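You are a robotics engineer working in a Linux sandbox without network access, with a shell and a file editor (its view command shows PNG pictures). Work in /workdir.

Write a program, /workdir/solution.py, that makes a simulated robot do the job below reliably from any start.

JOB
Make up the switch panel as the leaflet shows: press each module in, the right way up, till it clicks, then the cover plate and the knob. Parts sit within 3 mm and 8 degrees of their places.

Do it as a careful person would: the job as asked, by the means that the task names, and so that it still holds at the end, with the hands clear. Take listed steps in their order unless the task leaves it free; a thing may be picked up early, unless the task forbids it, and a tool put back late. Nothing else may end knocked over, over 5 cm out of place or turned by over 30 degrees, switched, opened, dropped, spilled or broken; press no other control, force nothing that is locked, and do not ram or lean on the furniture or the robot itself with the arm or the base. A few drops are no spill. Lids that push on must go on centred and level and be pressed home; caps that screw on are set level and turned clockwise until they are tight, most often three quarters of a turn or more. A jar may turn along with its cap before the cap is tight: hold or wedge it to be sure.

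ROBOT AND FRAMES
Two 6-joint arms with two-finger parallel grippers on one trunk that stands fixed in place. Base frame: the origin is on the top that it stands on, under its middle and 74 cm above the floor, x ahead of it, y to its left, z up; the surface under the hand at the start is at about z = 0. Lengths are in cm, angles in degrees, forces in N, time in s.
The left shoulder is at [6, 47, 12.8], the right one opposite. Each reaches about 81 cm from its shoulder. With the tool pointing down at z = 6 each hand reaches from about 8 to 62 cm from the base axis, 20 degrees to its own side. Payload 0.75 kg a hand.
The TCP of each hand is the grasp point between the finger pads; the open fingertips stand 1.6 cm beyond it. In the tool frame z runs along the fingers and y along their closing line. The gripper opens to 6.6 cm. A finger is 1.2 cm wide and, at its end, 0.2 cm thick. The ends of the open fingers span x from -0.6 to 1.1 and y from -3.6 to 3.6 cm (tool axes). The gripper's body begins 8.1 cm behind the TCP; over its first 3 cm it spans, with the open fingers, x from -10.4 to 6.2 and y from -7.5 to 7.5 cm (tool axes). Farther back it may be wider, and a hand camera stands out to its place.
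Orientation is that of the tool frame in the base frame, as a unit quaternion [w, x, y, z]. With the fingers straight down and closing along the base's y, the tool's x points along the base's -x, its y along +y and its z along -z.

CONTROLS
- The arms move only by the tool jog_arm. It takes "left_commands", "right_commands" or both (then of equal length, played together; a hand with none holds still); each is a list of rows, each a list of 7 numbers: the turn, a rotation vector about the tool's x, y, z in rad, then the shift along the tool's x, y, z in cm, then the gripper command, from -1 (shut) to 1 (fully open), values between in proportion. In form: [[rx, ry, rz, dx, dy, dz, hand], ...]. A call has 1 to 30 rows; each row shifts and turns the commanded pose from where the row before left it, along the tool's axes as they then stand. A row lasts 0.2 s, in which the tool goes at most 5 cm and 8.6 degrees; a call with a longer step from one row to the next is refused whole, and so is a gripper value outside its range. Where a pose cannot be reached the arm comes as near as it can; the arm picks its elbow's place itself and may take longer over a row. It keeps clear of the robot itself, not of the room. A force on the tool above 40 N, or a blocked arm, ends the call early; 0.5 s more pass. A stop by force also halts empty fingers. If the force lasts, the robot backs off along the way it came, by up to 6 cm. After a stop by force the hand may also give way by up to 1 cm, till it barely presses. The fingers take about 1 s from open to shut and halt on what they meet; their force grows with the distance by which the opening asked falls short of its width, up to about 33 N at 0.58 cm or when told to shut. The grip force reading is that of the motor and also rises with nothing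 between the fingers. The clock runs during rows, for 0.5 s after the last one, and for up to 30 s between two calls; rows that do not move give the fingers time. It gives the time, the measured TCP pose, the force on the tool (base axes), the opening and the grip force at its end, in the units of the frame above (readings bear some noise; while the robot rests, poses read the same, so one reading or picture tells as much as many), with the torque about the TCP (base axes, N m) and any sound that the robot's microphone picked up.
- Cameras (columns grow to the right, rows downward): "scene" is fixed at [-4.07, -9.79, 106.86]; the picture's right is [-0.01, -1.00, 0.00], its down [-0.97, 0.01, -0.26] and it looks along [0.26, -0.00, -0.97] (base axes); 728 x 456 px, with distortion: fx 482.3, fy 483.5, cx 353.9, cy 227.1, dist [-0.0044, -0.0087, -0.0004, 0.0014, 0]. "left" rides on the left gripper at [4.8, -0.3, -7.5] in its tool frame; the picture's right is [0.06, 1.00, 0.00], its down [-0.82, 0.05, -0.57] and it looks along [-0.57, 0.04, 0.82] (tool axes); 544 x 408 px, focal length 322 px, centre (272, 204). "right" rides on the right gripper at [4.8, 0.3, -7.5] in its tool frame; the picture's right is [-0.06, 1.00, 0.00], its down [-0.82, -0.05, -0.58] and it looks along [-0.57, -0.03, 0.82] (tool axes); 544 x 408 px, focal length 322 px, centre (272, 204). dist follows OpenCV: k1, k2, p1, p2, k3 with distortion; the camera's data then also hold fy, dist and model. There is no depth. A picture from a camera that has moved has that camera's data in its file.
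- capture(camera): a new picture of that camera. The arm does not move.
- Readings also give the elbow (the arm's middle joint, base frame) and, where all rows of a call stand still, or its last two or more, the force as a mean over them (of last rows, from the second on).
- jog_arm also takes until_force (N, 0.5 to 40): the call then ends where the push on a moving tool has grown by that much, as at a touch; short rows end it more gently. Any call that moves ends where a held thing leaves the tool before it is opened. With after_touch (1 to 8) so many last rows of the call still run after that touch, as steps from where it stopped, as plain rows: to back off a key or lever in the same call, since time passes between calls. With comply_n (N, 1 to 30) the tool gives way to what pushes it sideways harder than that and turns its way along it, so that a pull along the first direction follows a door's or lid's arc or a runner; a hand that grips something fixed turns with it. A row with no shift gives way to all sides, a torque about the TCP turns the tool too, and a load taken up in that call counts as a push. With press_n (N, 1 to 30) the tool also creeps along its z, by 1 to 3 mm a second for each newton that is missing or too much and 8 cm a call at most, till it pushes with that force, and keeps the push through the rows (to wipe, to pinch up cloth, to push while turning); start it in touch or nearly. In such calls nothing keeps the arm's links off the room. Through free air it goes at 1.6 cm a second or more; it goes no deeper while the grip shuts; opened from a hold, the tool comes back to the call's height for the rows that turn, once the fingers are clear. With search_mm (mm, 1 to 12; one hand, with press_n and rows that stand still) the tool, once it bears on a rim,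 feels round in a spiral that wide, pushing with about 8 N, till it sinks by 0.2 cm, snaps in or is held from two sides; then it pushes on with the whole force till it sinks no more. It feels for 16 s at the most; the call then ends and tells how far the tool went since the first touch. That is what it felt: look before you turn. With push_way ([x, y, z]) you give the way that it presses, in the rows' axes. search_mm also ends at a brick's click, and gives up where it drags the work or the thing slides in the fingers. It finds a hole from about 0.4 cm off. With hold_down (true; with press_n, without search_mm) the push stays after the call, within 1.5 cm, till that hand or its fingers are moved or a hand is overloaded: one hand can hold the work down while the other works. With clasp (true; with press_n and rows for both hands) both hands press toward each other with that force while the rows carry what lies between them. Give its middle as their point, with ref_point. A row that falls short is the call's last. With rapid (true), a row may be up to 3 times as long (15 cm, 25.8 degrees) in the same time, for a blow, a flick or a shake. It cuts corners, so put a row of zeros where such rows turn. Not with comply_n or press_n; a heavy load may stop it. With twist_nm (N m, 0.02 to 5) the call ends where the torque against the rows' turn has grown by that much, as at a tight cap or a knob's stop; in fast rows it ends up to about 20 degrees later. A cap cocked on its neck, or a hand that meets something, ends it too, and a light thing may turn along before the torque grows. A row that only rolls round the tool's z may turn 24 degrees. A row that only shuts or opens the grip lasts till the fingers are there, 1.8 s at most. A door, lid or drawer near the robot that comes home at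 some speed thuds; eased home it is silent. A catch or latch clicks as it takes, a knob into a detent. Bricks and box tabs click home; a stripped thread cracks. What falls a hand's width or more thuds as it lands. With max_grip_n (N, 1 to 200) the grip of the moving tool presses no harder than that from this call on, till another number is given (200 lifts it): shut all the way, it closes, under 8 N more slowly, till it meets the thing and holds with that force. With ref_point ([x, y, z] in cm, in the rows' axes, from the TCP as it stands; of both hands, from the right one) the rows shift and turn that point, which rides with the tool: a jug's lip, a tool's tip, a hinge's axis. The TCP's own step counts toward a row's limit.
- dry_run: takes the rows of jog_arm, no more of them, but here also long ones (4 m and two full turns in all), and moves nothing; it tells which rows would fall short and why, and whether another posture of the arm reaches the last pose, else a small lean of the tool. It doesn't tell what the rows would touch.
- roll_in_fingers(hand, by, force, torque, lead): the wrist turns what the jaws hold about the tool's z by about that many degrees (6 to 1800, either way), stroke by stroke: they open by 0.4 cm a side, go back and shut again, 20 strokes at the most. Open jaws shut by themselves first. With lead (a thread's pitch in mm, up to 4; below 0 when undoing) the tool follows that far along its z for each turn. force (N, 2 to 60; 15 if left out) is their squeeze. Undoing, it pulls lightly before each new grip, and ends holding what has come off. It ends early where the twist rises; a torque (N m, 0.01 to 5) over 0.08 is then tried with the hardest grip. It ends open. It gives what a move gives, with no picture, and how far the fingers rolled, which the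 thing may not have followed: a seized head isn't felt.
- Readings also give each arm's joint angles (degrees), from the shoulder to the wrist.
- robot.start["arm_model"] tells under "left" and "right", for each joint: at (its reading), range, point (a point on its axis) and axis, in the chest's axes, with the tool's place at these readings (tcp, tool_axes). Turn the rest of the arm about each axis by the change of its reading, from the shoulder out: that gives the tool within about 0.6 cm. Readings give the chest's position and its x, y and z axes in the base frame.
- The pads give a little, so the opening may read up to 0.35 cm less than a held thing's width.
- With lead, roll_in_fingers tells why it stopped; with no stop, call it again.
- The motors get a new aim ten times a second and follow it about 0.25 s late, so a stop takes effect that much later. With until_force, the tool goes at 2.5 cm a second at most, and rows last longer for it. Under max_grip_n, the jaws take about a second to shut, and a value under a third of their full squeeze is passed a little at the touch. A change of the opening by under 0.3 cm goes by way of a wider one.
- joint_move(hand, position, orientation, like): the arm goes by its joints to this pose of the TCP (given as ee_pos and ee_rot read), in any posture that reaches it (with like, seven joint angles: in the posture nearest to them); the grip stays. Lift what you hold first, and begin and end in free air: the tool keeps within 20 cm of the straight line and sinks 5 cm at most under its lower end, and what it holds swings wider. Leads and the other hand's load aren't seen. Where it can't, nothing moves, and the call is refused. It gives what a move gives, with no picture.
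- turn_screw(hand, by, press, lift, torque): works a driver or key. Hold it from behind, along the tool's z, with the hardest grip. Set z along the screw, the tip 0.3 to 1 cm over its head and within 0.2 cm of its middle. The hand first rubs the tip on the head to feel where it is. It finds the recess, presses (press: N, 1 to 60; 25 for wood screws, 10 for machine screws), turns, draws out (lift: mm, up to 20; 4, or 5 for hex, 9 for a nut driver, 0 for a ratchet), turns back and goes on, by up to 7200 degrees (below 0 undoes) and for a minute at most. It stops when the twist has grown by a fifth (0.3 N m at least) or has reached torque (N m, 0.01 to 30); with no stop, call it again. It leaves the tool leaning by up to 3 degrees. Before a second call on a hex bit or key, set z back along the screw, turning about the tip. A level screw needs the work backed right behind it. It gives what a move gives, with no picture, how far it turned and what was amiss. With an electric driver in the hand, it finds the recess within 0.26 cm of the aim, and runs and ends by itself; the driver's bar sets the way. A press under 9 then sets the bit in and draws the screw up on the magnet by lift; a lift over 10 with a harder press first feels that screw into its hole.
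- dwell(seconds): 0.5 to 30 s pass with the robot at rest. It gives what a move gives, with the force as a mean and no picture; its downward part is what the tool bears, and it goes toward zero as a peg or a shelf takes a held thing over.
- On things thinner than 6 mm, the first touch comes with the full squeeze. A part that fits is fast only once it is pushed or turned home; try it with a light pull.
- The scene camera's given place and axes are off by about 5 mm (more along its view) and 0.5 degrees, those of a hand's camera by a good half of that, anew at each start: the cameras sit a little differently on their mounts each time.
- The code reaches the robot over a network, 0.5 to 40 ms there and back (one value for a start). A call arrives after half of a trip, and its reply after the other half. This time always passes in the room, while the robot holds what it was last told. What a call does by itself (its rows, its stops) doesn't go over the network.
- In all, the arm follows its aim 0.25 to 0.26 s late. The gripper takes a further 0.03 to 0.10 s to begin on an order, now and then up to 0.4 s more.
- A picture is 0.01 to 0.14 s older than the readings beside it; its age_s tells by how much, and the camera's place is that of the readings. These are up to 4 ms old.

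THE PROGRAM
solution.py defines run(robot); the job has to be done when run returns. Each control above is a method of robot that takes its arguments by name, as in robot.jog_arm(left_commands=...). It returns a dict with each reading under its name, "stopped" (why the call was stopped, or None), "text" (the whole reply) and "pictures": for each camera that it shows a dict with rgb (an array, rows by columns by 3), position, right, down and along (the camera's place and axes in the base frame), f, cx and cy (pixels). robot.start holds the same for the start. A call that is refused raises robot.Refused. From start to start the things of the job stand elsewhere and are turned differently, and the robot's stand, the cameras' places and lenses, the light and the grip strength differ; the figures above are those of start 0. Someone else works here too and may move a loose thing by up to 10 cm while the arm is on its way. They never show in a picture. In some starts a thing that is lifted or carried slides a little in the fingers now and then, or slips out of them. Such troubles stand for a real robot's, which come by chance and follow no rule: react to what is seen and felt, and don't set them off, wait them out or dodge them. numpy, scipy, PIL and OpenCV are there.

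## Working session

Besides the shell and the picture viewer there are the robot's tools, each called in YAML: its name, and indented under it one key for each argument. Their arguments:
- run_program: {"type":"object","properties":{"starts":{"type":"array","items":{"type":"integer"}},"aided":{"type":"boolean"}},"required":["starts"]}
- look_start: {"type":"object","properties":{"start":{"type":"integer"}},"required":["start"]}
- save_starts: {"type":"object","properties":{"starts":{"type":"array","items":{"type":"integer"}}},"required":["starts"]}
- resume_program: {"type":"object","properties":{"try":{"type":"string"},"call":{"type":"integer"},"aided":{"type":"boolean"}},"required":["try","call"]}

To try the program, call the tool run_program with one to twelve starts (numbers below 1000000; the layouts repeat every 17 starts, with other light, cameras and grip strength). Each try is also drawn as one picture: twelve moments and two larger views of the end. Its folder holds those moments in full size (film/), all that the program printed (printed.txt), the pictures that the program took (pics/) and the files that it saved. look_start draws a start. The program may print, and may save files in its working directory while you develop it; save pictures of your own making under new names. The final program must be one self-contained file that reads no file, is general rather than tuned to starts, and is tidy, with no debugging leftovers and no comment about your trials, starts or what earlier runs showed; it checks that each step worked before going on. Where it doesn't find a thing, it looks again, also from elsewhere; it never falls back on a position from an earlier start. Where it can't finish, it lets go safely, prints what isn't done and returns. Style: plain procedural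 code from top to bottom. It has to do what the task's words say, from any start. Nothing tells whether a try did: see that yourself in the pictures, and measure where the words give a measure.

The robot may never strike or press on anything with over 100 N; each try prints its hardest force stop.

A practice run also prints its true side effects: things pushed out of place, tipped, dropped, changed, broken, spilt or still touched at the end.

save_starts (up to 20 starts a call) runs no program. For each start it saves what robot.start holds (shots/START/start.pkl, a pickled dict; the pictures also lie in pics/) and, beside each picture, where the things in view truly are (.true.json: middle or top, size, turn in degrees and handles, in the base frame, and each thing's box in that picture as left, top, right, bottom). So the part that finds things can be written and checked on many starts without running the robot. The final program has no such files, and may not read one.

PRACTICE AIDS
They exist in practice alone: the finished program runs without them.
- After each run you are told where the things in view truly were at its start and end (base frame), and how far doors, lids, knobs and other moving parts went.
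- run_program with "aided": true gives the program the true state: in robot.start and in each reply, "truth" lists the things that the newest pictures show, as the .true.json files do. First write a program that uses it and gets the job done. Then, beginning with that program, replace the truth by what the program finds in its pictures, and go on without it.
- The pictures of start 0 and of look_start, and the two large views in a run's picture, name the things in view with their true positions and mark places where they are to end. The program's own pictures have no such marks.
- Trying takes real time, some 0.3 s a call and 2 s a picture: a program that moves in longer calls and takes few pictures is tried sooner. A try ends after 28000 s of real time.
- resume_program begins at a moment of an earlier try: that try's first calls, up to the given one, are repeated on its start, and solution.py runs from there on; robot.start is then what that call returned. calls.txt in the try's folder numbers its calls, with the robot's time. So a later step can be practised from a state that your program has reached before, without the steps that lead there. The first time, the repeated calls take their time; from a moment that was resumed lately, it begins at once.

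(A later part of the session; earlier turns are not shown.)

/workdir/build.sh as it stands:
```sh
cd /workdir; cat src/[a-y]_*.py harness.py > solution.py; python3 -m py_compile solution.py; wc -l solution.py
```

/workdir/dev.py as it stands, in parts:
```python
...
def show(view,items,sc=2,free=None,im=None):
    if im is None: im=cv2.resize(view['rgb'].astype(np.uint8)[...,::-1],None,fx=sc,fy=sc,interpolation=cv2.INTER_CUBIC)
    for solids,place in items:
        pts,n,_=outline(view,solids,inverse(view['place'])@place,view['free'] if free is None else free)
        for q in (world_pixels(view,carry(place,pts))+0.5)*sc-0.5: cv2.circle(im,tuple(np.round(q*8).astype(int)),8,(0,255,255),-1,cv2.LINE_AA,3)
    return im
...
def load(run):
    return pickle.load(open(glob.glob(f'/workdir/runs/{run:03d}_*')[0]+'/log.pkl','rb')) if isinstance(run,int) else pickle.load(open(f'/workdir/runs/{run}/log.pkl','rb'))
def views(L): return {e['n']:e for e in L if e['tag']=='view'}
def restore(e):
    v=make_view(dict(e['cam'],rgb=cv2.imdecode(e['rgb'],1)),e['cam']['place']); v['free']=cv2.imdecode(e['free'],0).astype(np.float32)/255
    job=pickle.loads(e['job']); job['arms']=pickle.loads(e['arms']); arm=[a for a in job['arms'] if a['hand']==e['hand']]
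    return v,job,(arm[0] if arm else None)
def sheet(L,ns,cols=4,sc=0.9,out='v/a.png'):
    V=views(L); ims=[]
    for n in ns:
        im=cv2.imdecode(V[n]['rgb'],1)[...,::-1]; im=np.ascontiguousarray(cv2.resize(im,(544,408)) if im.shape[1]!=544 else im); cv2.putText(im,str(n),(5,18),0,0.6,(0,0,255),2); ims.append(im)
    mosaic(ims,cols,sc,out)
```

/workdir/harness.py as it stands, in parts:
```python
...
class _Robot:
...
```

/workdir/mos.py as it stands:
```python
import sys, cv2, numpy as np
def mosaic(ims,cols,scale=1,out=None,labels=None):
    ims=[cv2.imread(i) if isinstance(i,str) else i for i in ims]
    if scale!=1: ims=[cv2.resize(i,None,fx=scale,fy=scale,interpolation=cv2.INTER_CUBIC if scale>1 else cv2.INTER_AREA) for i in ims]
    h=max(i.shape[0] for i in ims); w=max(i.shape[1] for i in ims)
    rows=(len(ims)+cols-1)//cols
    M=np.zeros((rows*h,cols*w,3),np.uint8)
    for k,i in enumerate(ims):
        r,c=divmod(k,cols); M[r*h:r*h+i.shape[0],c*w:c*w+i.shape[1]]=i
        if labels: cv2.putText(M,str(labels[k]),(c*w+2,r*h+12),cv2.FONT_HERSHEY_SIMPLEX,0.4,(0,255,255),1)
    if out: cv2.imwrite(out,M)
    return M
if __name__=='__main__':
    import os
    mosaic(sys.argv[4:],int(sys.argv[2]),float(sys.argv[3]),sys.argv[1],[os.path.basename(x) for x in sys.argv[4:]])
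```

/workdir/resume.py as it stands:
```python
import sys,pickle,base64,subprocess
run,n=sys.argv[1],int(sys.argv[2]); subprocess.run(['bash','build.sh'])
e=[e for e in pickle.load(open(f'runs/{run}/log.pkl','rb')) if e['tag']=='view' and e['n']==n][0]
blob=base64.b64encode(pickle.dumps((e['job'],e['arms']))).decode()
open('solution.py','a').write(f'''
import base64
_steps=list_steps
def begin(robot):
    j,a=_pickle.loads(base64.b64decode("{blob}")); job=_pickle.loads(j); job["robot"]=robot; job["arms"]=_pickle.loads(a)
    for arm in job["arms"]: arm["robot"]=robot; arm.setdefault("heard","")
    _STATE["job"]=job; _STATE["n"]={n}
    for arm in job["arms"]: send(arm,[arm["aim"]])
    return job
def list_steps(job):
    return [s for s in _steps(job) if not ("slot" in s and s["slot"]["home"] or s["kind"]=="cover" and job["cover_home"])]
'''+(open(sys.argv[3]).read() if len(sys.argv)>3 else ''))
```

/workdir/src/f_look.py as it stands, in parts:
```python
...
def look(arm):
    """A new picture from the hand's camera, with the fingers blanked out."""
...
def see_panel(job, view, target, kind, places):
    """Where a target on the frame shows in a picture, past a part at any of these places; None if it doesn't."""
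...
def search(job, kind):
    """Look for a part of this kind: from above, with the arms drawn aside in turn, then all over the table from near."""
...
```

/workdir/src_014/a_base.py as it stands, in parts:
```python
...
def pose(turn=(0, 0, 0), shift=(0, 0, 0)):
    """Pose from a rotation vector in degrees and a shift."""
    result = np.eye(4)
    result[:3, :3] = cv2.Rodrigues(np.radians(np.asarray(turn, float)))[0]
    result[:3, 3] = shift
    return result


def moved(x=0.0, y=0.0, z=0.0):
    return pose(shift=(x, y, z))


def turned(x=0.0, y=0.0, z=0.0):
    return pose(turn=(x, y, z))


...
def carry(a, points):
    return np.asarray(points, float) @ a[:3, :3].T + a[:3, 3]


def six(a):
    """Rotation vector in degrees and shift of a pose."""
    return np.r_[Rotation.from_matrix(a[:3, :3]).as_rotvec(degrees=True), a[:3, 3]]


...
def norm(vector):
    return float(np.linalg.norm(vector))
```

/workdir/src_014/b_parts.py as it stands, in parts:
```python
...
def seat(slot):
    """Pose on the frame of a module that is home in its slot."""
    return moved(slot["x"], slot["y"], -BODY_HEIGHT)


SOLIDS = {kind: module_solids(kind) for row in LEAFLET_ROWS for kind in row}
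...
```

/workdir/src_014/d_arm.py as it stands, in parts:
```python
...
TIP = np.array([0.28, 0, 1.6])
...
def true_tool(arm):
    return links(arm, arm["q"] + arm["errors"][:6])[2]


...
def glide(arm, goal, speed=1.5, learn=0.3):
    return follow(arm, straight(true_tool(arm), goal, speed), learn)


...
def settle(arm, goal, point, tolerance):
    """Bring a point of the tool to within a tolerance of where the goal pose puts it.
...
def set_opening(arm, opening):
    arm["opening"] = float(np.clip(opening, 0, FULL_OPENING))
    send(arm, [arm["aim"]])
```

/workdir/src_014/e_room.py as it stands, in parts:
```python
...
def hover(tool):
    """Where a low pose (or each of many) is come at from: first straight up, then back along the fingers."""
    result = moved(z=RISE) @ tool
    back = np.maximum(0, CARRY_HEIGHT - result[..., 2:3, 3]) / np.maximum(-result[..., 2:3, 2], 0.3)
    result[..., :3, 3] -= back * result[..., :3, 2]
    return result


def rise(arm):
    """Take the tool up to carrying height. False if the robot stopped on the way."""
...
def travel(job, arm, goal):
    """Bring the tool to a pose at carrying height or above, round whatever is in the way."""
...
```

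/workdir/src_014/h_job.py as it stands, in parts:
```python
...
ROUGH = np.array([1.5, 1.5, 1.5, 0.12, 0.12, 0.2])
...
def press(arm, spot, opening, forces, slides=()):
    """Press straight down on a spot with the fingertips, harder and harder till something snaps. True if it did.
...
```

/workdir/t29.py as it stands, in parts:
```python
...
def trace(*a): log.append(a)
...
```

View /workdir/v/a.png

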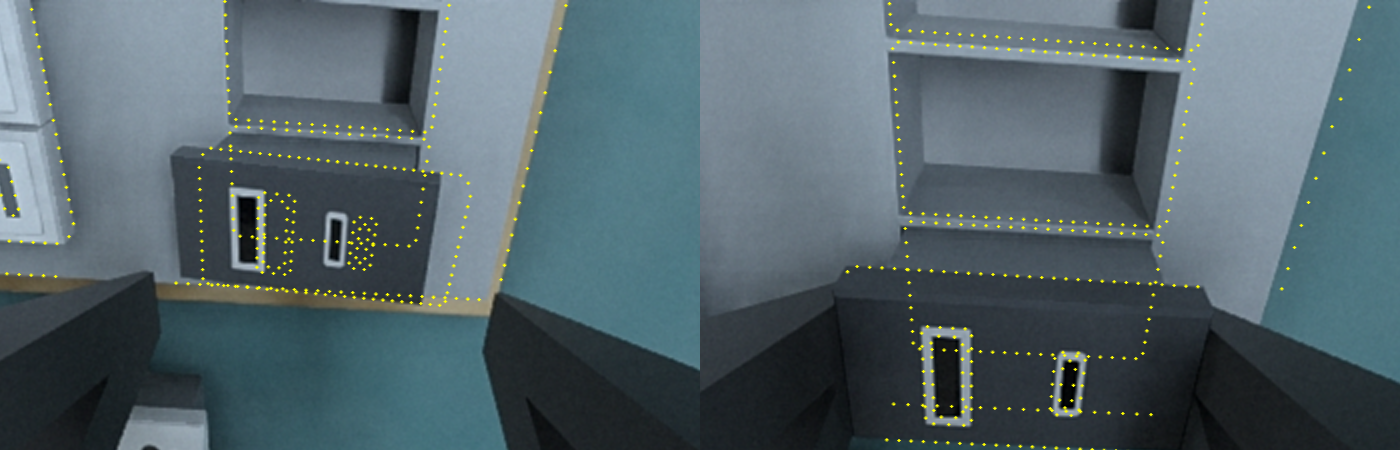

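```bash
cd /workdir && cat > t32.py <<'E'
import glob,re,sys,numpy as np
for run in sorted(glob.glob(f'runs/{sys.argv[1]}*')):
    out=[]; n=0
    for line in open(run+'/trace.txt'):
        w=line.split()
        if len(w)>2 and w[2]=='STEP': kind=w[3]
        if len(w)>2 and w[2]=='width': n+=1
        if len(w)>2 and w[2]=='held':
            v=np.array(re.search(r'\[(.*?)\]',line).group(1).split(),float)
            if abs(v[:3]).max()>2.5 or abs(v[3:]).max()>0.2 or float(w[3])<0.6: out.append(f"{w[0]} {kind} {w[3]} {v}")
    print(run,n,'picks'); print('\n'.join('   '+o for o in out))
E
python3 t32.py 014; python3 t32.py 011
```

```text
runs/014_start10 8 picks

runs/014_start11 15 picks

runs/014_start4 18 picks

runs/014_start5 2 picks
   50 plain 0.91 [-0.2   1.44 -0.35 -0.11 -0.24  0.12]
runs/014_start6 4 picks
   97 plain 0.93 [ 0.98  3.36 -0.06  0.02 -0.02  0.02]
   108 plain 0.89 [ 0.38 -4.15  0.18 -0.1  -0.03  0.1 ]
runs/014_start7 15 picks

runs/014_start8 7 picks
   56 plain 0.90 [ 0.37 -3.45  0.16  0.04  0.01  0.03]
   83 plain 0.83 [-0.08 -3.31  0.12 -0.04  0.02  0.29]
   86 plain 0.86 [ 0.06 -4.8  -0.14  0.02  0.02 -0.11]
   183 plain 0.62 [-0.06 -7.92 -0.1   0.23 -0.14 -0.21]
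   185 plain 0.87 [-5.60e-01 -3.07e+01 -1.70e-01 -2.00e-02  1.20e-01  4.00e-01]
runs/014_start9 9 picks
   87 plain 0.80 [-0.38 -0.53 -0.07  0.24 -0.1  -0.53]
   90 plain 0.90 [ 0.01  0.46 -0.18 -0.24  0.09  0.53]
   95 plain 0.76 [-0.11 -0.44 -0.06  0.16 -0.06 -0.36]
   98 plain 0.89 [ 0.    0.55  0.   -0.16  0.06  0.36]
   105 plain 0.78 [-0.27 -0.47 -0.05  0.24 -0.09 -0.53]
   108 plain 0.89 [ 0.12  0.39 -0.07 -0.23  0.09  0.54]
   124 plain 0.77 [ 0.8   5.15  0.19 -0.03  0.01 -0.01]
   127 plain 0.90 [-0.05 -5.24 -0.05 -0.13 -0.01  0.14]
   309 red 0.90 [-0.49  2.57 -0.19 -0.02  0.02  0.07]
   318 red 0.64 [-0.16  5.42 -0.11 -0.07  0.04  0.2 ]
   325 red 0.75 [ 0.05  7.4  -0.14 -0.08  0.04  0.21]
   328 red 0.64 [-0.28 -8.02  0.06  0.19 -0.08 -0.41]
runs/011_start0 15 picks
   116 plain 0.84 [ 0.23 -2.76  0.42 -0.03 -0.01  0.02]
   275 regulator 0.68 [ 0.22 -3.62  0.02 -0.09 -0.01  0.17]
   278 regulator 0.84 [-0.16  3.55 -0.03  0.08  0.   -0.18]
   284 regulator 0.72 [-0.07 -3.28  0.01 -0.08  0.    0.16]
   337 amber 0.83 [-5.900e-01 -3.511e+01  4.000e-01  3.600e-01 -2.000e-02  2.800e-01]
   353 amber 0.72 [-0.34  2.79 -0.08  0.04  0.02 -0.1 ]
   356 amber 0.70 [ 0.12 -2.83  0.04 -0.07  0.01  0.09]
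   385 red 0.83 [ 0.16  0.49  0.07 -0.07  0.07  0.23]
   390 red 0.73 [-0.34  2.75  0.01  0.03  0.   -0.03]
runs/011_start3 14 picks
   88 plain 0.90 [ 0.33 -3.58  0.31 -0.03 -0.01  0.03]
   144 plain 0.80 [-0.46 -2.55 -0.24  0.05 -0.03 -0.12]
   200 blank 0.75 [-0.14 -2.77 -0.09 -0.06 -0.07  0.08]
   294 amber 0.82 [-0.02  2.73 -0.06 -0.   -0.    0.02]
   339 red 0.88 [ 0.75 -4.48  0.29 -0.04 -0.02  0.05]
   342 red 0.62 [-1.04  5.89 -0.28  0.04  0.02 -0.05]
   350 red 0.84 [ 0.45 -5.15  0.2  -0.01 -0.01 -0.01]
   353 red 0.73 [-0.4   4.99 -0.12  0.03  0.01 -0.03]
   358 red 0.89 [ 0.63 -3.66  0.21 -0.02 -0.01  0.02]
   414 red 0.82 [ 0.29 -6.03  0.14 -0.03 -0.05  0.02]
   417 red 0.85 [ 0.1   6.3   0.08  0.02  0.07 -0.01]
   424 red 0.80 [ 0.27 -7.41  0.01 -0.02 -0.06  0.01]
   427 red 0.74 [-0.44  6.86 -0.12  0.13  0.13 -0.25]
   429 red 0.84 [ 0.25  0.41  0.13 -0.1  -0.06  0.23]
   434 red 0.81 [-0.33 -7.62 -0.09 -0.02 -0.05  0.  ]
   437 red 0.72 [-0.02  7.02 -0.13  0.14  0.11 -0.28]
   439 red 0.80 [ 0.15  0.54  0.14 -0.11 -0.06  0.26]
   443 red 0.82 [ 0.46 -7.4   0.21 -0.03 -0.06  0.02]
   446 red 0.76 [-0.48  7.02 -0.18  0.09  0.1  -0.16]
   450 red 0.80 [-0.24 -7.92 -0.06 -0.03 -0.05  0.02]
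   453 red 0.78 [-0.25  7.53 -0.15  0.11  0.08 -0.19]
   460 red 0.83 [-0.73 -8.15 -0.33 -0.03 -0.05  0.02]
   463 red 0.71 [-0.3   7.57 -0.16  0.14  0.08 -0.28]
   467 red 0.79 [-0.27  0.44 -0.22 -0.11 -0.08  0.25]
   473 red 0.82 [-0.14 -6.8   0.01 -0.03  0.01  0.01]
   476 red 0.71 [ 0.23  6.31  0.11  0.12  0.06 -0.23]
   480 red 0.80 [-0.09 -6.06 -0.03 -0.04  0.    0.03]
   483 red 0.78 [ 0.09  6.66 -0.12  0.03  0.01 -0.01]
   487 red 0.82 [-0.06 -8.7   0.19 -0.02  0.01  0.  ]
   490 red 0.74 [-0.12  8.36 -0.18  0.1   0.05 -0.18]
   494 red 0.77 [-0.43 -7.14 -0.04 -0.03  0.03  0.01]
   497 red 0.74 [ 0.04  6.93 -0.13  0.08  0.01 -0.15]
   504 red 0.80 [-0.04 -7.45  0.16 -0.03  0.    0.02]
   507 red 0.71 [ 0.27  6.98  0.01  0.13  0.07 -0.24]
   509 red 0.77 [ 0.01  0.42 -0.07 -0.1  -0.07  0.22]
   514 red 0.78 [ 0.03 -7.06  0.11 -0.03  0.    0.01]
   517 red 0.68 [ 0.15  6.72  0.02  0.1   0.05 -0.18]
   521 red 0.80 [-0.08 -8.29  0.07 -0.03  0.    0.01]
   524 red 0.73 [-0.22  7.87 -0.12  0.13  0.06 -0.24]
   532 red 0.76 [ 0.15  0.43 -0.03 -0.1  -0.06  0.23]
   536 red 0.70 [ 0.58 -3.31  0.2  -0.03 -0.01  0.03]
   587 cover 0.74 [ 0.46  2.06  0.11 -0.65  0.05 -0.02]
```

```bash
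cd /workdir && grep -A14 -E "^ *1(6[89]|7[0-9]) .*STEP|^ *17[0-9] .*near" runs/014_start8/trace.txt | cut -c1-150 | head -24; cat > t33.py <<'E'
exec(open('dev.py').read())
ims=[]
for spec in sys.argv[1:]:
    run,ns=spec.split(':'); L=load(run); V=views(L); keys=sorted(V)
    for n in map(int,ns.split(',')):
        v,job,arm=restore(V[n]); nxt=restore(V[keys[keys.index(n)+1]])[2]
        held=nxt['held'] if nxt and nxt['held'] and arm['held'] else arm['held']
        im=show(v,[(SOLIDS[held['kind']],true_tool(arm)@held['in_hand'])] if held else [],1.5)[40:440,130:690]
        im=np.ascontiguousarray(im); cv2.putText(im,str(n),(5,18),0,0.6,(0,0,255),2); ims.append(im)
        if held and V[n]['truth']: 
            p=(true_tool(arm)@held['in_hand'])[:3,3]; t=min(V[n]['truth'],key=lambda t:norm(t['centre']-p)); print(n,t['name'],t['centre'],t['yaw'],t['tilt'],'est',six(true_tool(arm)@held['in_hand']))
while len(ims)%3: ims.append(0*ims[0])
cv2.imwrite('v/a.png',np.vstack([np.hstack(ims[i:i+3]) for i in range(0,len(ims),3)]))
E
python3 t33.py 014_start8:183,185 011_start0:337 014_start9:84,87,90
```

```text
 177  352.7 near 0.90 [ 0.02 -0.    0.05 -0.01  0.07  0.01] [  0.01   0.01 -11.33   7.32 -34.73  -0.17]
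 180  357.8 width 2.08 2.20 [ 0.45  0.07  0.11 -0.05  0.03 -0.05]
 180  357.8 plan plain 7.35 right held 2.20 [-6.28  6.28 89.84  0.    0.5   3.72] [26.71 -9.1   4.38]
 183  364.4 held 0.62 [-0.06 -7.92 -0.1   0.23 -0.14 -0.21]
 183  364.4 panel 0.99 [-0.05  0.28 -0.2   0.04 -0.01  0.  ]
 183  364.4 miss [-1.07 -7.21  0.2   0.32 -0.22  3.37]
 185  366.4 held 0.87 [ -0.56 -30.7   -0.17  -0.02   0.12   0.4 ]
 185  366.4 panel 0.96 [ 0.03  0.13 -0.22  0.06  0.02 -0.02]
 185  366.4 miss [  0.38 -30.53  -0.51   1.48   0.17   0.21]
 187  369.4 held 0.81 [-0.15 -0.14  0.04  0.    0.01  0.  ]
 187  369.4 panel 0.99 [ 0.1   0.11 -0.17  0.02  0.01 -0.02]
 187  369.4 miss [ 0.32 -0.32  0.03  0.04  0.02  0.02]
 189  372.2 held 0.85 [-0.12 -0.03  0.03  0.   -0.   -0.  ]
 189  372.2 panel 0.97 [ 0.11  0.25 -0.11  0.05  0.   -0.04]
 189  372.2 lowered [-0.04 -0.12  1.49] [-0.24 -0.49 -0.16] [-2.8, -1.5, 2.1]
183 plain rocker module [27.0, -8.8, 11.7] -90.0 41 est [  6.48  -5.97 -90.35  27.18  -9.16  10.13]
185 plain rocker module [26.9, -8.6, 8.5] -90.0 34 est [ 26.24 -23.36 -88.46  28.38  -8.77   6.91]
337 amber lamp module [24.5, 0.8, 11.9] -89.0 35 est [-26.97 -27.92  85.98  25.82   0.59  10.29]Traceback (most recent call last):
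  File "/workdir/t33.py", line 6, in <module>
    v,job,arm=restore(V[n]); nxt=restore(V[keys[keys.index(n)+1]])[2]
                      ~^^^
KeyError: 84
```

View /workdir/v/a.png

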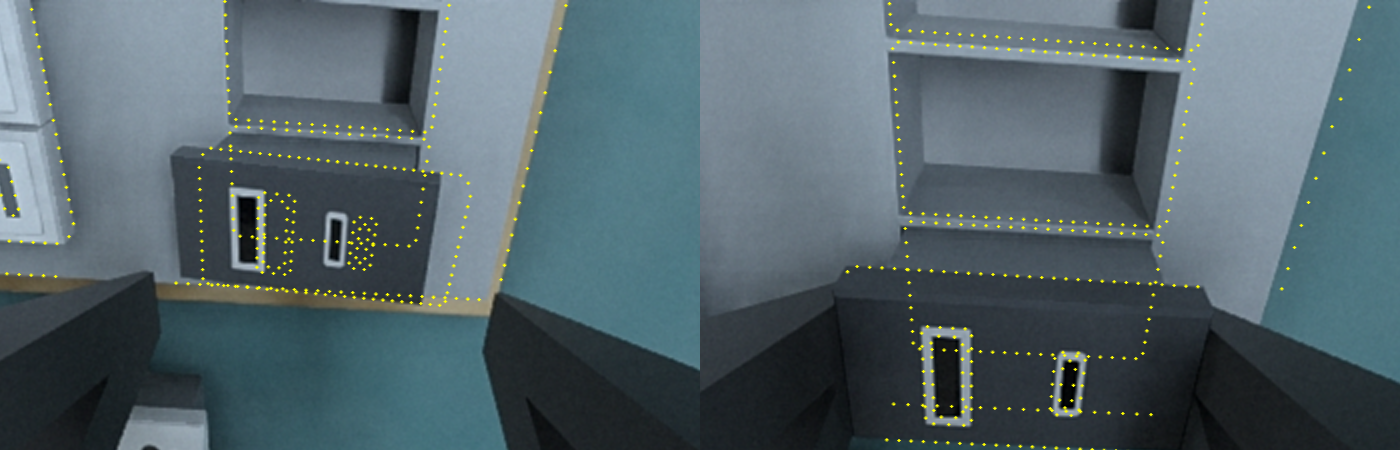

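```bash
cd /workdir && grep -E "^ *(8[0-9]|9[0-9]) " runs/014_start9/trace.txt | grep -E "held|lowered|miss" | cut -c1-150; python3 t33.py 014_start8:183,185 011_start0:337 014_start9:85,87,90 | tail -3
```

```text
  80  169.0 plan plain 5.46 right held 4.50 [ 12.56  -0.   179.56  -0.23   0.     2.86] [31.39  1.02  4.46]
  83  176.3 held 0.90 [-0.77  0.51  0.26 -0.08  0.05  0.08]
  83  176.3 miss [-1.84  1.32 -0.52 -0.06 -0.69  3.92]
  85  178.3 held 0.89 [-0.48 -0.1  -0.15  0.01 -0.01 -0.02]
  85  178.3 miss [-0.12  0.52  0.73  0.01  0.04  0.1 ]
  87  181.2 held 0.80 [-0.38 -0.53 -0.07  0.24 -0.1  -0.53]
  87  181.2 lowered [0.21 0.06 2.22] [-1.46 -0.3   0.75] [-3.0, -5.4, 2.9]
  90  184.7 held 0.90 [ 0.01  0.46 -0.18 -0.24  0.09  0.53]
  90  184.7 miss [-1.96  0.91 -0.09 -0.25 -0.38  3.51]
  93  188.7 held 0.90 [-0.11 -0.04 -0.1   0.   -0.   -0.  ]
  93  188.7 miss [-0.39  0.42  0.16  0.01 -0.04 -0.08]
  95  191.5 held 0.76 [-0.11 -0.44 -0.06  0.16 -0.06 -0.36]
  95  191.5 lowered [0.29 0.06 2.36] [-0.7 -0.5  0.2] [-2.2, -3.9, 2.6]
  98  195.1 held 0.89 [ 0.    0.55  0.   -0.16  0.06  0.36]
  98  195.1 miss [-2.12  1.16  0.08 -0.27 -0.35  3.43]
85 plain rocker module [31.3, 0.6, 8.8] -90.0 2 est [  1.1    0.47 -89.17  31.43   1.26   6.99]
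87 plain rocker module [31.1, 0.6, 6.7] -90.0 0 est [ -1.2    0.69 -89.03  31.33   0.85   5.32]
90 plain rocker module [31.0, 0.3, 12.2] -91.0 1 est [ -0.69  -0.69 -89.81  31.17   0.85  10.39]
```

View /workdir/v/a.png

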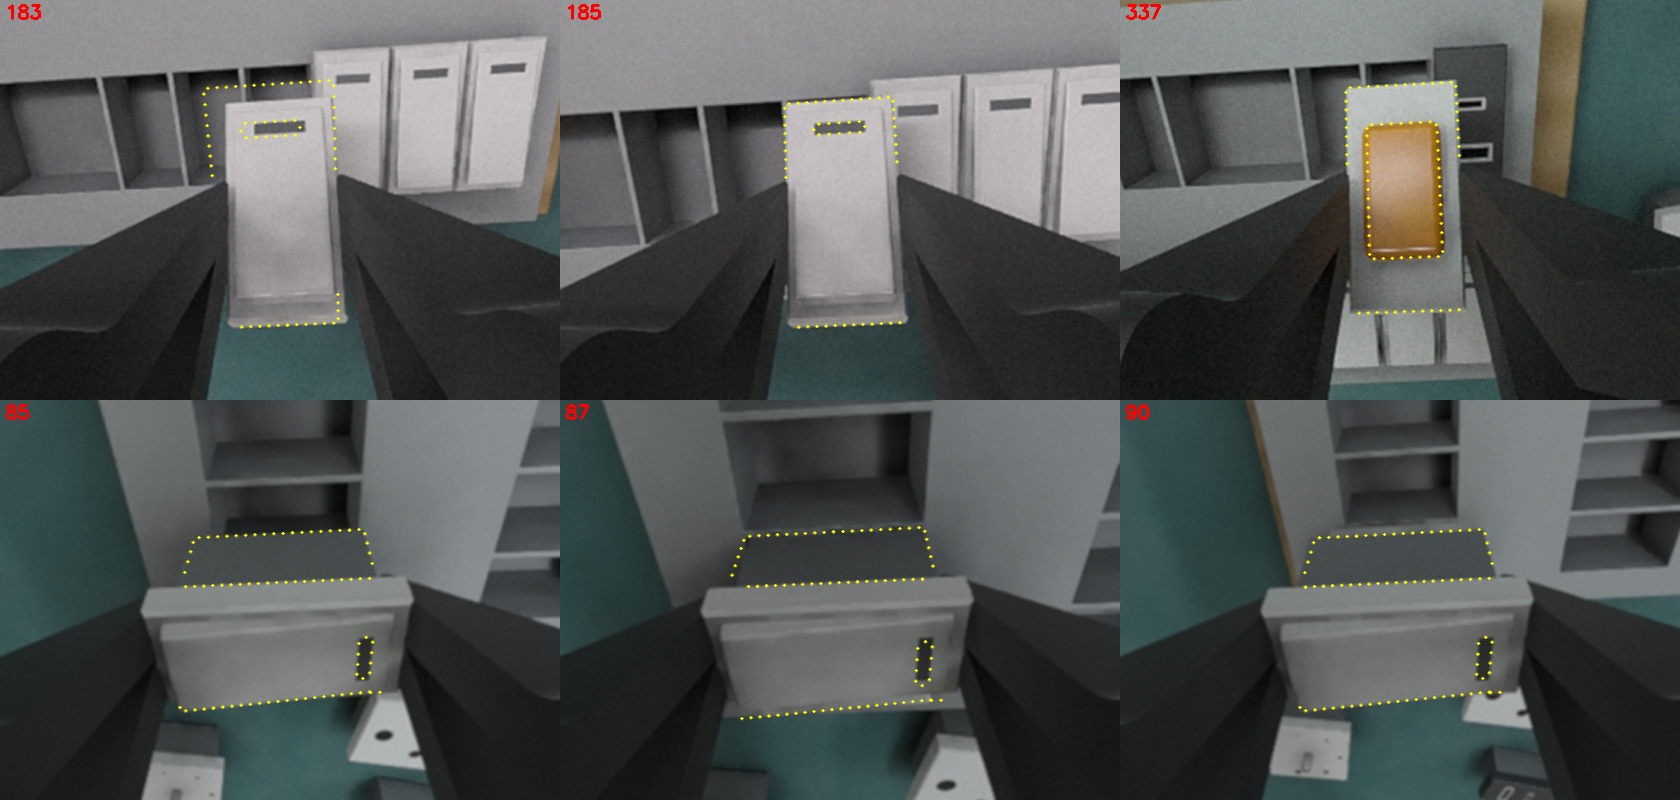

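```bash
cd /workdir && cat > x3.py <<'E'
def run(robot):
    robot=_Robot(robot); job=begin(robot); arm=job["arms"][1]
    place=pose((0,0,-11.33),(7.32,-34.73,-0.17)); g=pose((-6.28,6.28,89.84),(0,0.5,3.72))@turned(y=180); tool=place@g
    arm["opening"]=3.8
    glide(arm,tool,1.0); settle(arm,tool,TIP,ROUGH*(1,1,1,1,1,0.5)); look(arm)
    set_opening(arm,0); look(arm)
    glide(arm,moved(z=1.5)@true_tool(arm),1.0); look(arm)
    glide(arm,moved(z=2)@true_tool(arm),1.0); look(arm)
    rise(arm); look(arm)
    travel(job,arm,hover(job["frame"]@seat(job["slots"][3])@moved(z=1.4)@g)); look(arm)
    _pickle.dump(_LOG, open("log.pkl", "wb"))
E
python3 resume.py 014_start8 177 x3.py; grep -nE "^ *17[5-9]" runs/014_start8/calls.txt | cut -c1-120
```

```text
1538 solution.py
175:175 350.3 s capture
176:176 352.7 s jog_arm
177:177 352.8 s capture
178:178 354.8 s jog_arm
179:179 356.7 s jog_arm
```

resume_program:
  try: "014_start8"
  call: 177
  aided: true

```text
start 8: the program ran to its end; ended at 369 s after 15 calls; force stops 0; side effects: sp rocker1 is still touched; picture: runs/017_start8/film.png
truly, at the start (base frame, cm): plain rocker module middle [22.0, 8.0, 1.7], turned 176.0 degrees; plain rocker module middle [7.0, -34.8, 1.7], turned -11.0 degrees; plain rocker module middle [15.0, 24.2, 1.7], turned -119.0 degrees; plain rocker module middle [36.6, 17.5, 1.7], turned 84.0 degrees; red-lit rocker module middle [2.5, -20.8, 1.8], turned 90.0 degrees; blank module middle [22.8, 19.4, 1.5], turned -87.0 degrees; fan regulator module middle [39.0, 9.0, 2.1], turned -63.0 degrees; black charger module middle [29.3, 11.6, 1.5], turned 172.0 degrees; amber lamp module middle [12.8, -29.4, 1.7], turned -116.0 degrees; red-lit rocker module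 middle [3.3, 11.4, 1.8], turned 65.0 degrees; socket module middle [37.7, -1.3, 1.5], turned -174.0 degrees; red-lit rocker module middle [-4.0, -37.4, 1.8], turned -179.0 degrees; socket module middle [35.3, 24.9, 1.5], turned 171.0 degrees; grey regulator knob middle [8.8, 17.4, 0.8], turned -133.0 degrees; white cover plate middle [29.2, -35.7, 2.0], turned -87.0 degrees; beech plate rest middle [29.2, -35.7, 0.8], turned -87.0 degrees
truly, at the end (base frame, cm): plain rocker module middle [26.2, -4.4, 4.7], turned -90.0 degrees; plain rocker module middle [27.0, -8.8, 11.7], turned -90.0 degrees; plain rocker module middle [26.2, -2.1, 4.7], turned -90.0 degrees; plain rocker module middle [26.2, -6.6, 4.8], turned -90.0 degrees; red-lit rocker module middle [2.5, -20.8, 1.8], turned 90.0 degrees; blank module middle [22.8, 19.4, 1.5], turned -87.0 degrees; fan regulator module middle [39.0, 9.0, 2.1], turned -63.0 degrees; black charger module middle [29.3, 11.6, 1.5], turned 172.0 degrees; amber lamp module middle [12.8, -29.4, 1.7], turned -116.0 degrees; red-lit rocker module middle [3.3, 11.4, 1.8], turned 65.0 degrees; socket module middle [37.7, -1.3, 1.5], turned -174.0 degrees; red-lit rocker module middle [-4.0, -37.4, 1.8], turned -179.0 degrees; socket module middle [35.3, 24.9, 1.5], turned 171.0 degrees; grey regulator knob middle [8.8, 17.4, 0.8], turned -133.0 degrees; white cover plate middle [29.2, -35.7, 2.0], turned -87.0 degrees; leaflet middle [55.3, -16.7, 13.3], turned -94.0 degrees
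```

```bash
cd /workdir && python3 - <<'E'
exec(open('dev.py').read())
L=load('017_start8'); V=views(L)
for n,e in V.items(): print(n,[(t['centre'],t['yaw'],t['tilt']) for t in e['truth'] if 'plain' in t['name'] and (t['centre'][1]<-8)], restore(e)[2]['width'])
sheet(L,list(V),3,0.9)
E
```

```text
182 [([7.0, -34.8, 1.7], -11.0, 0)] 3.81
184 [([6.9, -34.8, 1.7], -11.0, 0)] 2.08
186 [([7.1, -34.4, 3.0], -12.0, 24)] 2.08
188 [([7.2, -34.1, 5.1], -13.0, 40)] 2.08
190 [([7.3, -33.9, 11.7], -13.0, 41)] 2.08
192 [([27.0, -8.8, 11.7], -90.0, 39)] 2.08
```

View /workdir/v/a.png

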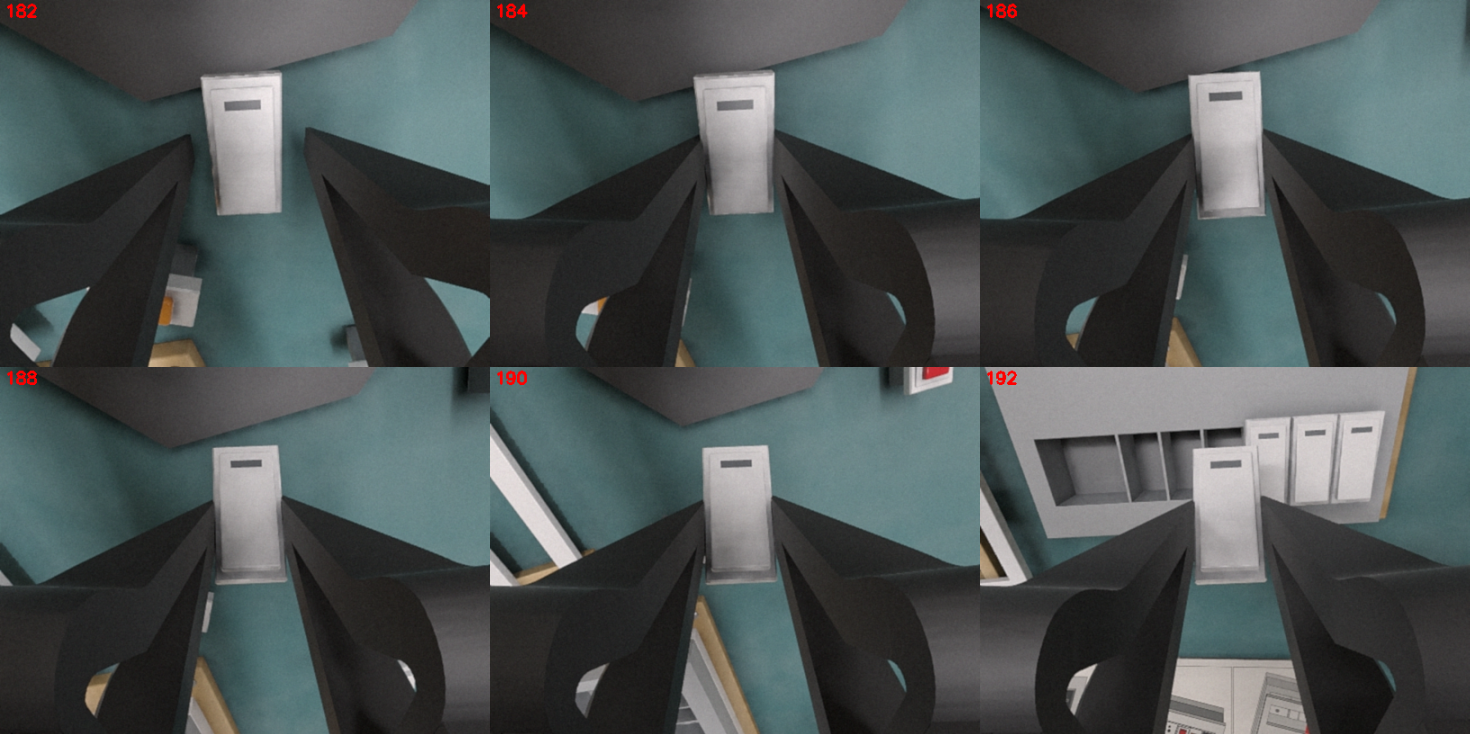

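```bash
cd /workdir && for r in runs/01[014]_*; do grep -A3 -E "width [0-9.]+ 2.20" $r/trace.txt | grep -E "plan|held" | cut -c1-130 | sed "s|^|${r:5} |"; done | head -30
```

```text
011_start0  334  591.7 plan amber 5.27 right held 2.20 [  6.28   6.28 -89.84  -0.    -0.46   3.66] [24.13  0.52  4.34]
011_start0  337  598.4 held 0.83 [ -0.59 -35.11   0.4    0.36  -0.02   0.28]
014_start11  280  497.5 plan charger 5.52 left held 2.20 [ 0.   -0.   90.    0.    0.33  2.73] [24.43 12.99  4.42]
014_start11  283  502.2 held 0.89 [-0.06 -2.31 -0.25 -0.09 -0.03  0.07]
014_start7  409  734.7 plan red 9.64 right [ 22.73 -52.75] 4.50 [ 0.   24.    0.    0.58  0.    3.24] [ 31.52 -11.47   4.43]
014_start8  180  357.8 plan plain 7.35 right held 2.20 [-6.28  6.28 89.84  0.    0.5   3.72] [26.71 -9.1   4.38]
014_start8  183  364.4 held 0.62 [-0.06 -7.92 -0.1   0.23 -0.14 -0.21]
014_start9  212  392.4 plan plain 8.63 left held 2.20 [ 18.82  18.82 -88.56  -0.    -0.81   3.64] [31.4  -3.48  4.46]
014_start9  216  408.1 held 0.96 [-0.15 -1.37  0.27  0.02  0.03  0.02]grep: runs/010_start2/trace.txt: No such file or directory
grep: runs/010_start3/trace.txt: No such file or directory
```

```bash
cd /workdir && grep -h "pop" runs/01*/trace.txt | head; awk '$1>=478 && $1<=512' runs/014_start4/trace.txt | cut -c1-150; grep -h "OUT OF" runs/014_start7/trace.txt | head -3; grep -hE "heard" runs/01[134]*/trace.txt | sed 's/.*heard//' | sort | uniq -c
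```

```text
 608  986.6 extra {'heard': 'pop, snap'}
 498  935.0 extra {'heard': 'pop'}
 479  901.1 near 0.88 [ 0.05  0.07 -0.07 -0.05  0.01  0.02] [ 0.28 -0.29 65.58  6.55 10.78 -0.01]
 481  905.0 width 4.21 4.50 [-0.07  0.1  -0.06 -0.05 -0.03 -0.05]
 481  905.0 plan red 6.82 right held 4.50 [ 0.   -8.    0.    0.19  0.    2.81] [23.81 -8.38  4.36]
 484  914.6 held 0.81 [ 0.49  0.56 -0.07 -0.04 -0.06  0.17]
 484  914.6 panel 0.95 [ 0.04  0.31 -0.09  0.03  0.03  0.03]
 484  914.6 miss [-1.    0.98  0.29 -0.27  0.25  3.74]
 487  918.7 held 0.75 [ 0.04 -0.03  0.07 -0.   -0.01  0.01]
 487  918.7 panel 0.95 [ 0.31  0.04 -0.09  0.02  0.03  0.06]
 487  918.7 miss [-0.67  0.43  0.02  0.04  0.02  0.  ]
 489  921.8 held 0.81 [ 0.06 -0.7  -0.03 -0.01 -0.06  0.02]
 489  921.8 panel 0.94 [ 0.33 -0.24 -0.2   0.    0.05  0.03]
 489  921.8 lowered [ 0.01 -0.08  1.34] [-1.43 -2.75  0.07] [-1.2, -2.8, 0.4]
 493  926.2 panel 0.88 [ 0.57  0.24 -0.18  0.03  0.06  0.07]
 493  926.2 lies 0.80 [-2.72 -0.82  1.09 -0.04  0.09  1.51]
 497  933.1 press 8 [ 0.12  0.2  -0.49] [0.0, 2.6, 9.2]
 498  935.0 extra {'heard': 'pop'}
 498  935.0 press 14 [-0.07  0.13 -0.95] [-0.8, 0.1, 16.0]
 499  937.0 press 20 [-0.05  0.14 -1.05] [-2.3, -2.7, 20.8]
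 500  938.9 extra {'heard': 'snap'}
 500  938.9 press 26 [-0.22  0.07 -1.66] [-4.8, -6.7, 26.7]
 504  943.0 panel 0.89 [ 0.32  0.16 -0.32  0.02  0.08  0.1 ]
 504  943.0 lies 0.69 [-0.36 -1.46  0.52  0.02  0.03 -0.03]
 504  943.0 STEP socket
 504  943.0 plan socket 10.76 left [41.77 26.34] 4.50 [  0.    -0.   180.    -0.28   0.     2.82] [12.  0.  0.]
 510  955.3 near 0.96 [ 0.03 -0.   -0.05 -0.02  0.    0.07] [  0.17  -0.08 158.14  41.8   26.16  -0.07]
   4    5.5 OUT OF RANGE [ 63.87 -21.52 102.61   0.19  97.39  63.36]
 448  805.7 OUT OF RANGE [  7.82  -7.51 172.87 -34.95  32.09 -66.62]
      1 ': 'pop'}
     77 ': 'snap'}
```

```bash
cd /workdir && python3 - <<'E'
exec(open('dev.py').read())
L=load('014_start4'); V=views(L); keys=sorted(V)
for n in (489,493,504,[k for k in keys if k>520][3],keys[-1]):
    print(n,[(t['name'][:3],*t['centre'],t['yaw'],t['tilt'],t['foot_top_z'][0]) for t in V[n]['truth'] if t['centre'][2]>4 and t['centre'][0]<26 and 'module' in t['name']])
sheet(L,[489,493,504],3,1.0)
E
```

```text
489 [('bla', 23.9, 2.9, 4.5, -90.0, 0, 3.0), ('amb', 23.8, 0.7, 4.8, -90.0, 2, 3.0), ('red', 23.9, -8.3, 6.4, -90.0, 2, 4.5), ('soc', 23.9, -5.0, 4.5, -90.0, 0, 3.0), ('red', 23.8, -1.6, 4.8, -90.0, 1, 3.0)]
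493 [('bla', 23.9, 2.9, 4.5, -90.0, 0, 3.0), ('amb', 23.8, 0.7, 4.8, -90.0, 2, 3.0), ('red', 24.0, -8.3, 6.4, -90.0, 6, 4.4), ('soc', 23.9, -5.0, 4.5, -90.0, 0, 3.0), ('red', 23.8, -1.6, 4.8, -90.0, 1, 3.0)]
504 [('bla', 23.9, 2.9, 4.5, -90.0, 0, 3.0), ('amb', 23.8, 0.7, 4.8, -90.0, 2, 3.0), ('red', 23.9, -8.3, 4.9, -90.0, 2, 3.0), ('soc', 23.8, -5.0, 4.5, -90.0, 0, 3.0), ('red', 23.8, -1.6, 4.8, -90.0, 1, 3.0)]
536 [('bla', 23.9, 2.9, 4.5, -90.0, 0, 3.0), ('amb', 23.8, 0.7, 4.8, -90.0, 2, 3.0), ('red', 23.9, -8.3, 4.9, -90.0, 2, 3.0), ('soc', 23.8, -5.0, 4.5, -90.0, 0, 3.0), ('red', 23.8, -1.6, 4.8, -90.0, 1, 3.0), ('soc', 23.9, -11.6, 8.3, -90.0, 2, 6.7)]
636 [('bla', 23.9, 2.9, 4.5, -90.0, 0, 3.0), ('amb', 23.8, 0.7, 4.8, -90.0, 2, 3.0), ('red', 23.9, -8.3, 4.9, -90.0, 2, 3.0), ('soc', 23.8, -5.0, 4.5, -90.0, 0, 3.0), ('red', 23.8, -1.6, 4.8, -90.0, 1, 3.0), ('soc', 23.9, -11.7, 4.5, -89.0, 0, 3.0)]
```

View /workdir/v/a.png

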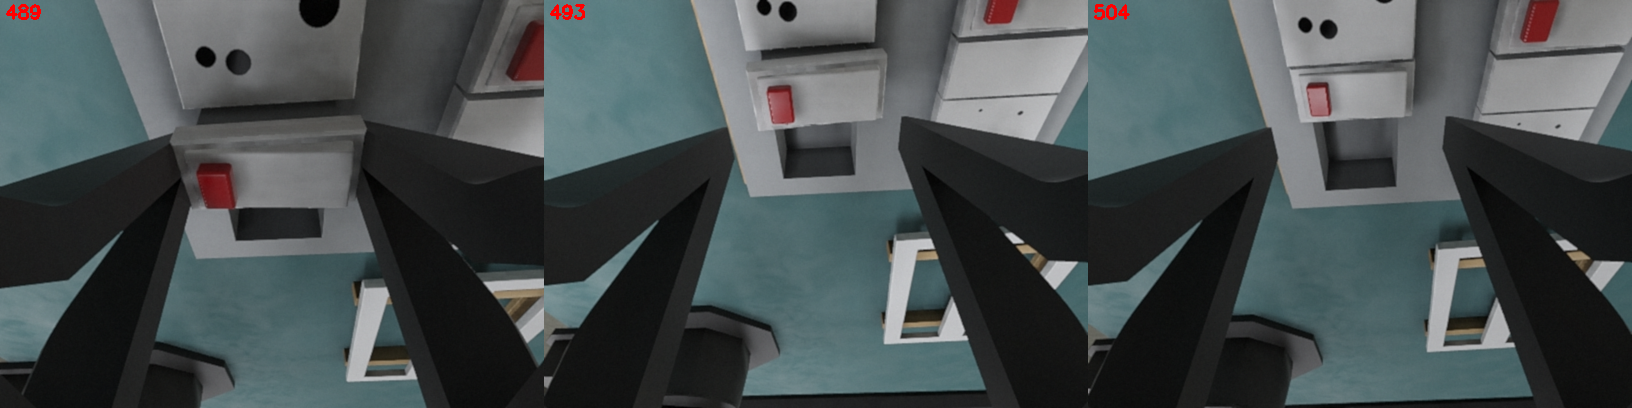

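```bash
cd /workdir && cat > x3.py <<'E'
def run(robot):
    robot=_Robot(robot); job=begin(robot); arm=job["arms"][1]; steps=_steps(job)
    for k in (10,9):
        step=steps[k]; target=step["targets"][0]
        set_opening(arm,5); view=look(arm); goal=see_panel(job,view,target,step["kind"],[job["frame"]@target])
        print(step["kind"],press(arm,carry(goal,step["top"]),0,(8,14,20,26,30)), arm["heard"][-30:])
    look(arm); _pickle.dump(_LOG, open("log.pkl", "wb"))
E
python3 resume.py 014_start4 504 x3.py
```

```text
1538 solution.py
```

resume_program:
  try: "014_start4"
  call: 504

```text
start 4: the program ran to its end; ended at 974 s after 23 calls; force stops 0; side effects: none; picture: runs/018_start4/film.png
truly, at the start (base frame, cm): plain rocker module middle [17.4, 8.0, 1.7], turned 1.0 degrees; plain rocker module middle [24.3, -25.3, 1.7], turned 111.0 degrees; plain rocker module middle [32.6, 24.7, 1.7], turned 92.0 degrees; plain rocker module middle [39.5, 16.2, 1.7], turned 83.0 degrees; red-lit rocker module middle [11.7, -20.6, 1.8], turned -166.0 degrees; blank module middle [22.9, 32.2, 1.5], turned 18.0 degrees; fan regulator module middle [42.6, 5.9, 2.1], turned 106.0 degrees; black charger module middle [21.9, 21.0, 1.5], turned -97.0 degrees; amber lamp module middle [19.0, -40.7, 1.7], turned -141.0 degrees; red-lit rocker module middle [6.7, 10.8, 1.8], turned 65.0 degrees; socket module middle [31.2, 13.7, 1.5], turned -96.0 degrees; red-lit rocker module middle [28.5, -49.8, 1.8], turned 25.0 degrees; socket module middle [42.0, 26.1, 1.5], turned 158.0 degrees; grey regulator knob middle [29.7, 29.2, 0.8], turned 107.0 degrees; white cover plate middle [37.6, -33.4, 2.0], turned -88.0 degrees; beech plate rest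 middle [37.6, -33.4, 0.8], turned -88.0 degrees
truly, at the end (base frame, cm): plain rocker module middle [31.2, -3.9, 4.8], turned -90.0 degrees; plain rocker module middle [31.2, -1.6, 4.7], turned -90.0 degrees; plain rocker module middle [31.2, 0.6, 4.7], turned -90.0 degrees; plain rocker module middle [31.2, 2.9, 4.7], turned -90.0 degrees; red-lit rocker module middle [31.2, -6.1, 4.9], turned -90.0 degrees; blank module middle [31.2, -8.4, 4.6], turned -90.0 degrees; fan regulator module middle [31.1, -11.8, 5.1], turned -90.0 degrees; black charger module middle [23.9, 2.9, 4.5], turned -90.0 degrees; amber lamp module middle [23.8, 0.7, 4.8], turned -90.0 degrees; red-lit rocker module middle [23.9, -8.3, 4.9], turned -90.0 degrees; socket module middle [23.9, -5.0, 4.5], turned -90.0 degrees; red-lit rocker module middle [23.8, -1.6, 4.8], turned -90.0 degrees; socket module middle [42.0, 26.1, 1.5], turned 158.0 degrees; grey regulator knob middle [29.7, 29.2, 0.8], turned 107.0 degrees; white cover plate middle [37.6, -33.4, 2.0], turned -88.0 degrees; leaflet middle [60.3, -7.1, 13.3], turned -95.0 degrees
socket True napsnapsnapsnapsnappopsnapsnap
red False napsnapsnapsnapsnappopsnapsnap
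```

```bash
cd /workdir && cat runs/018_start4/trace.txt | cut -c1-120 | head -9; python3 - <<'E'
import glob,re,collections
for run in sorted(glob.glob('/workdir/runs/01[134]*')):
    out=[]; snap=False
    for line in open(run+'/trace.txt'):
        w=line.split()
        if len(w)<3: continue
        if w[2]=='STEP': kind=w[3][:3]
        if 'snap' in line: snap=True
        elif w[2]=='press' and snap: out.append(f"{kind}{w[3]}"); snap=False
    print(run[14:],*out)
E
```

```text
 508  945.3 panel 0.74 [ 0.34  0.2  -0.15  0.03  0.11  0.15]
 512  952.4 extra {'heard': 'snap'}
 512  952.4 press 8 [-0.05  0.   -0.03] [-0.3, 0.8, 11.3]
 516  956.4 panel 0.77 [ 0.01  0.2  -0.12  0.   -0.02 -0.01]
 520  963.5 press 8 [ 0.01 -0.03 -0.06] [0.5, 0.6, 10.5]
 521  965.4 press 14 [ 0.01 -0.02 -0.07] [-0.5, -0.1, 15.7]
 522  967.4 press 20 [ 0.01 -0.01 -0.08] [-1.6, -2.1, 21.4]
 523  969.3 press 26 [ 0.01  0.   -0.09] [-1.3, -5.4, 27.8]
 524  971.3 press 30 [ 0.02  0.01 -0.1 ] [-1.5, -6.9, 32.2]
011_start0 pla20 pla14 pla14 pla20 red20 bla26 reg8 cha20 amb20 red30 soc8 red14
011_start3 pla14 pla20 pla14 pla26 red20 bla14 reg8 cha20 amb14 red20 soc8 red26 soc8
013_start3 cov8 kno8
014_start10 pla20 pla20 pla26 pla20 red26 reg8
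014_start11 pla14 pla14 pla20 pla20 red20 bla14 reg8 cha20 amb20 red26 soc8 red20 soc8 cov8 kno8
014_start4 pla14 pla14 pla14 pla20 red14 bla26 reg8 cha20 amb20 red14 soc8 red26 soc8 cov8 kno8
014_start5 pla20 pla26
014_start6
014_start7 pla14 pla14 pla20 pla20
014_start8 pla14 pla20 pla26 pla20
014_start9 pla20 pla20 pla26 pla26
```

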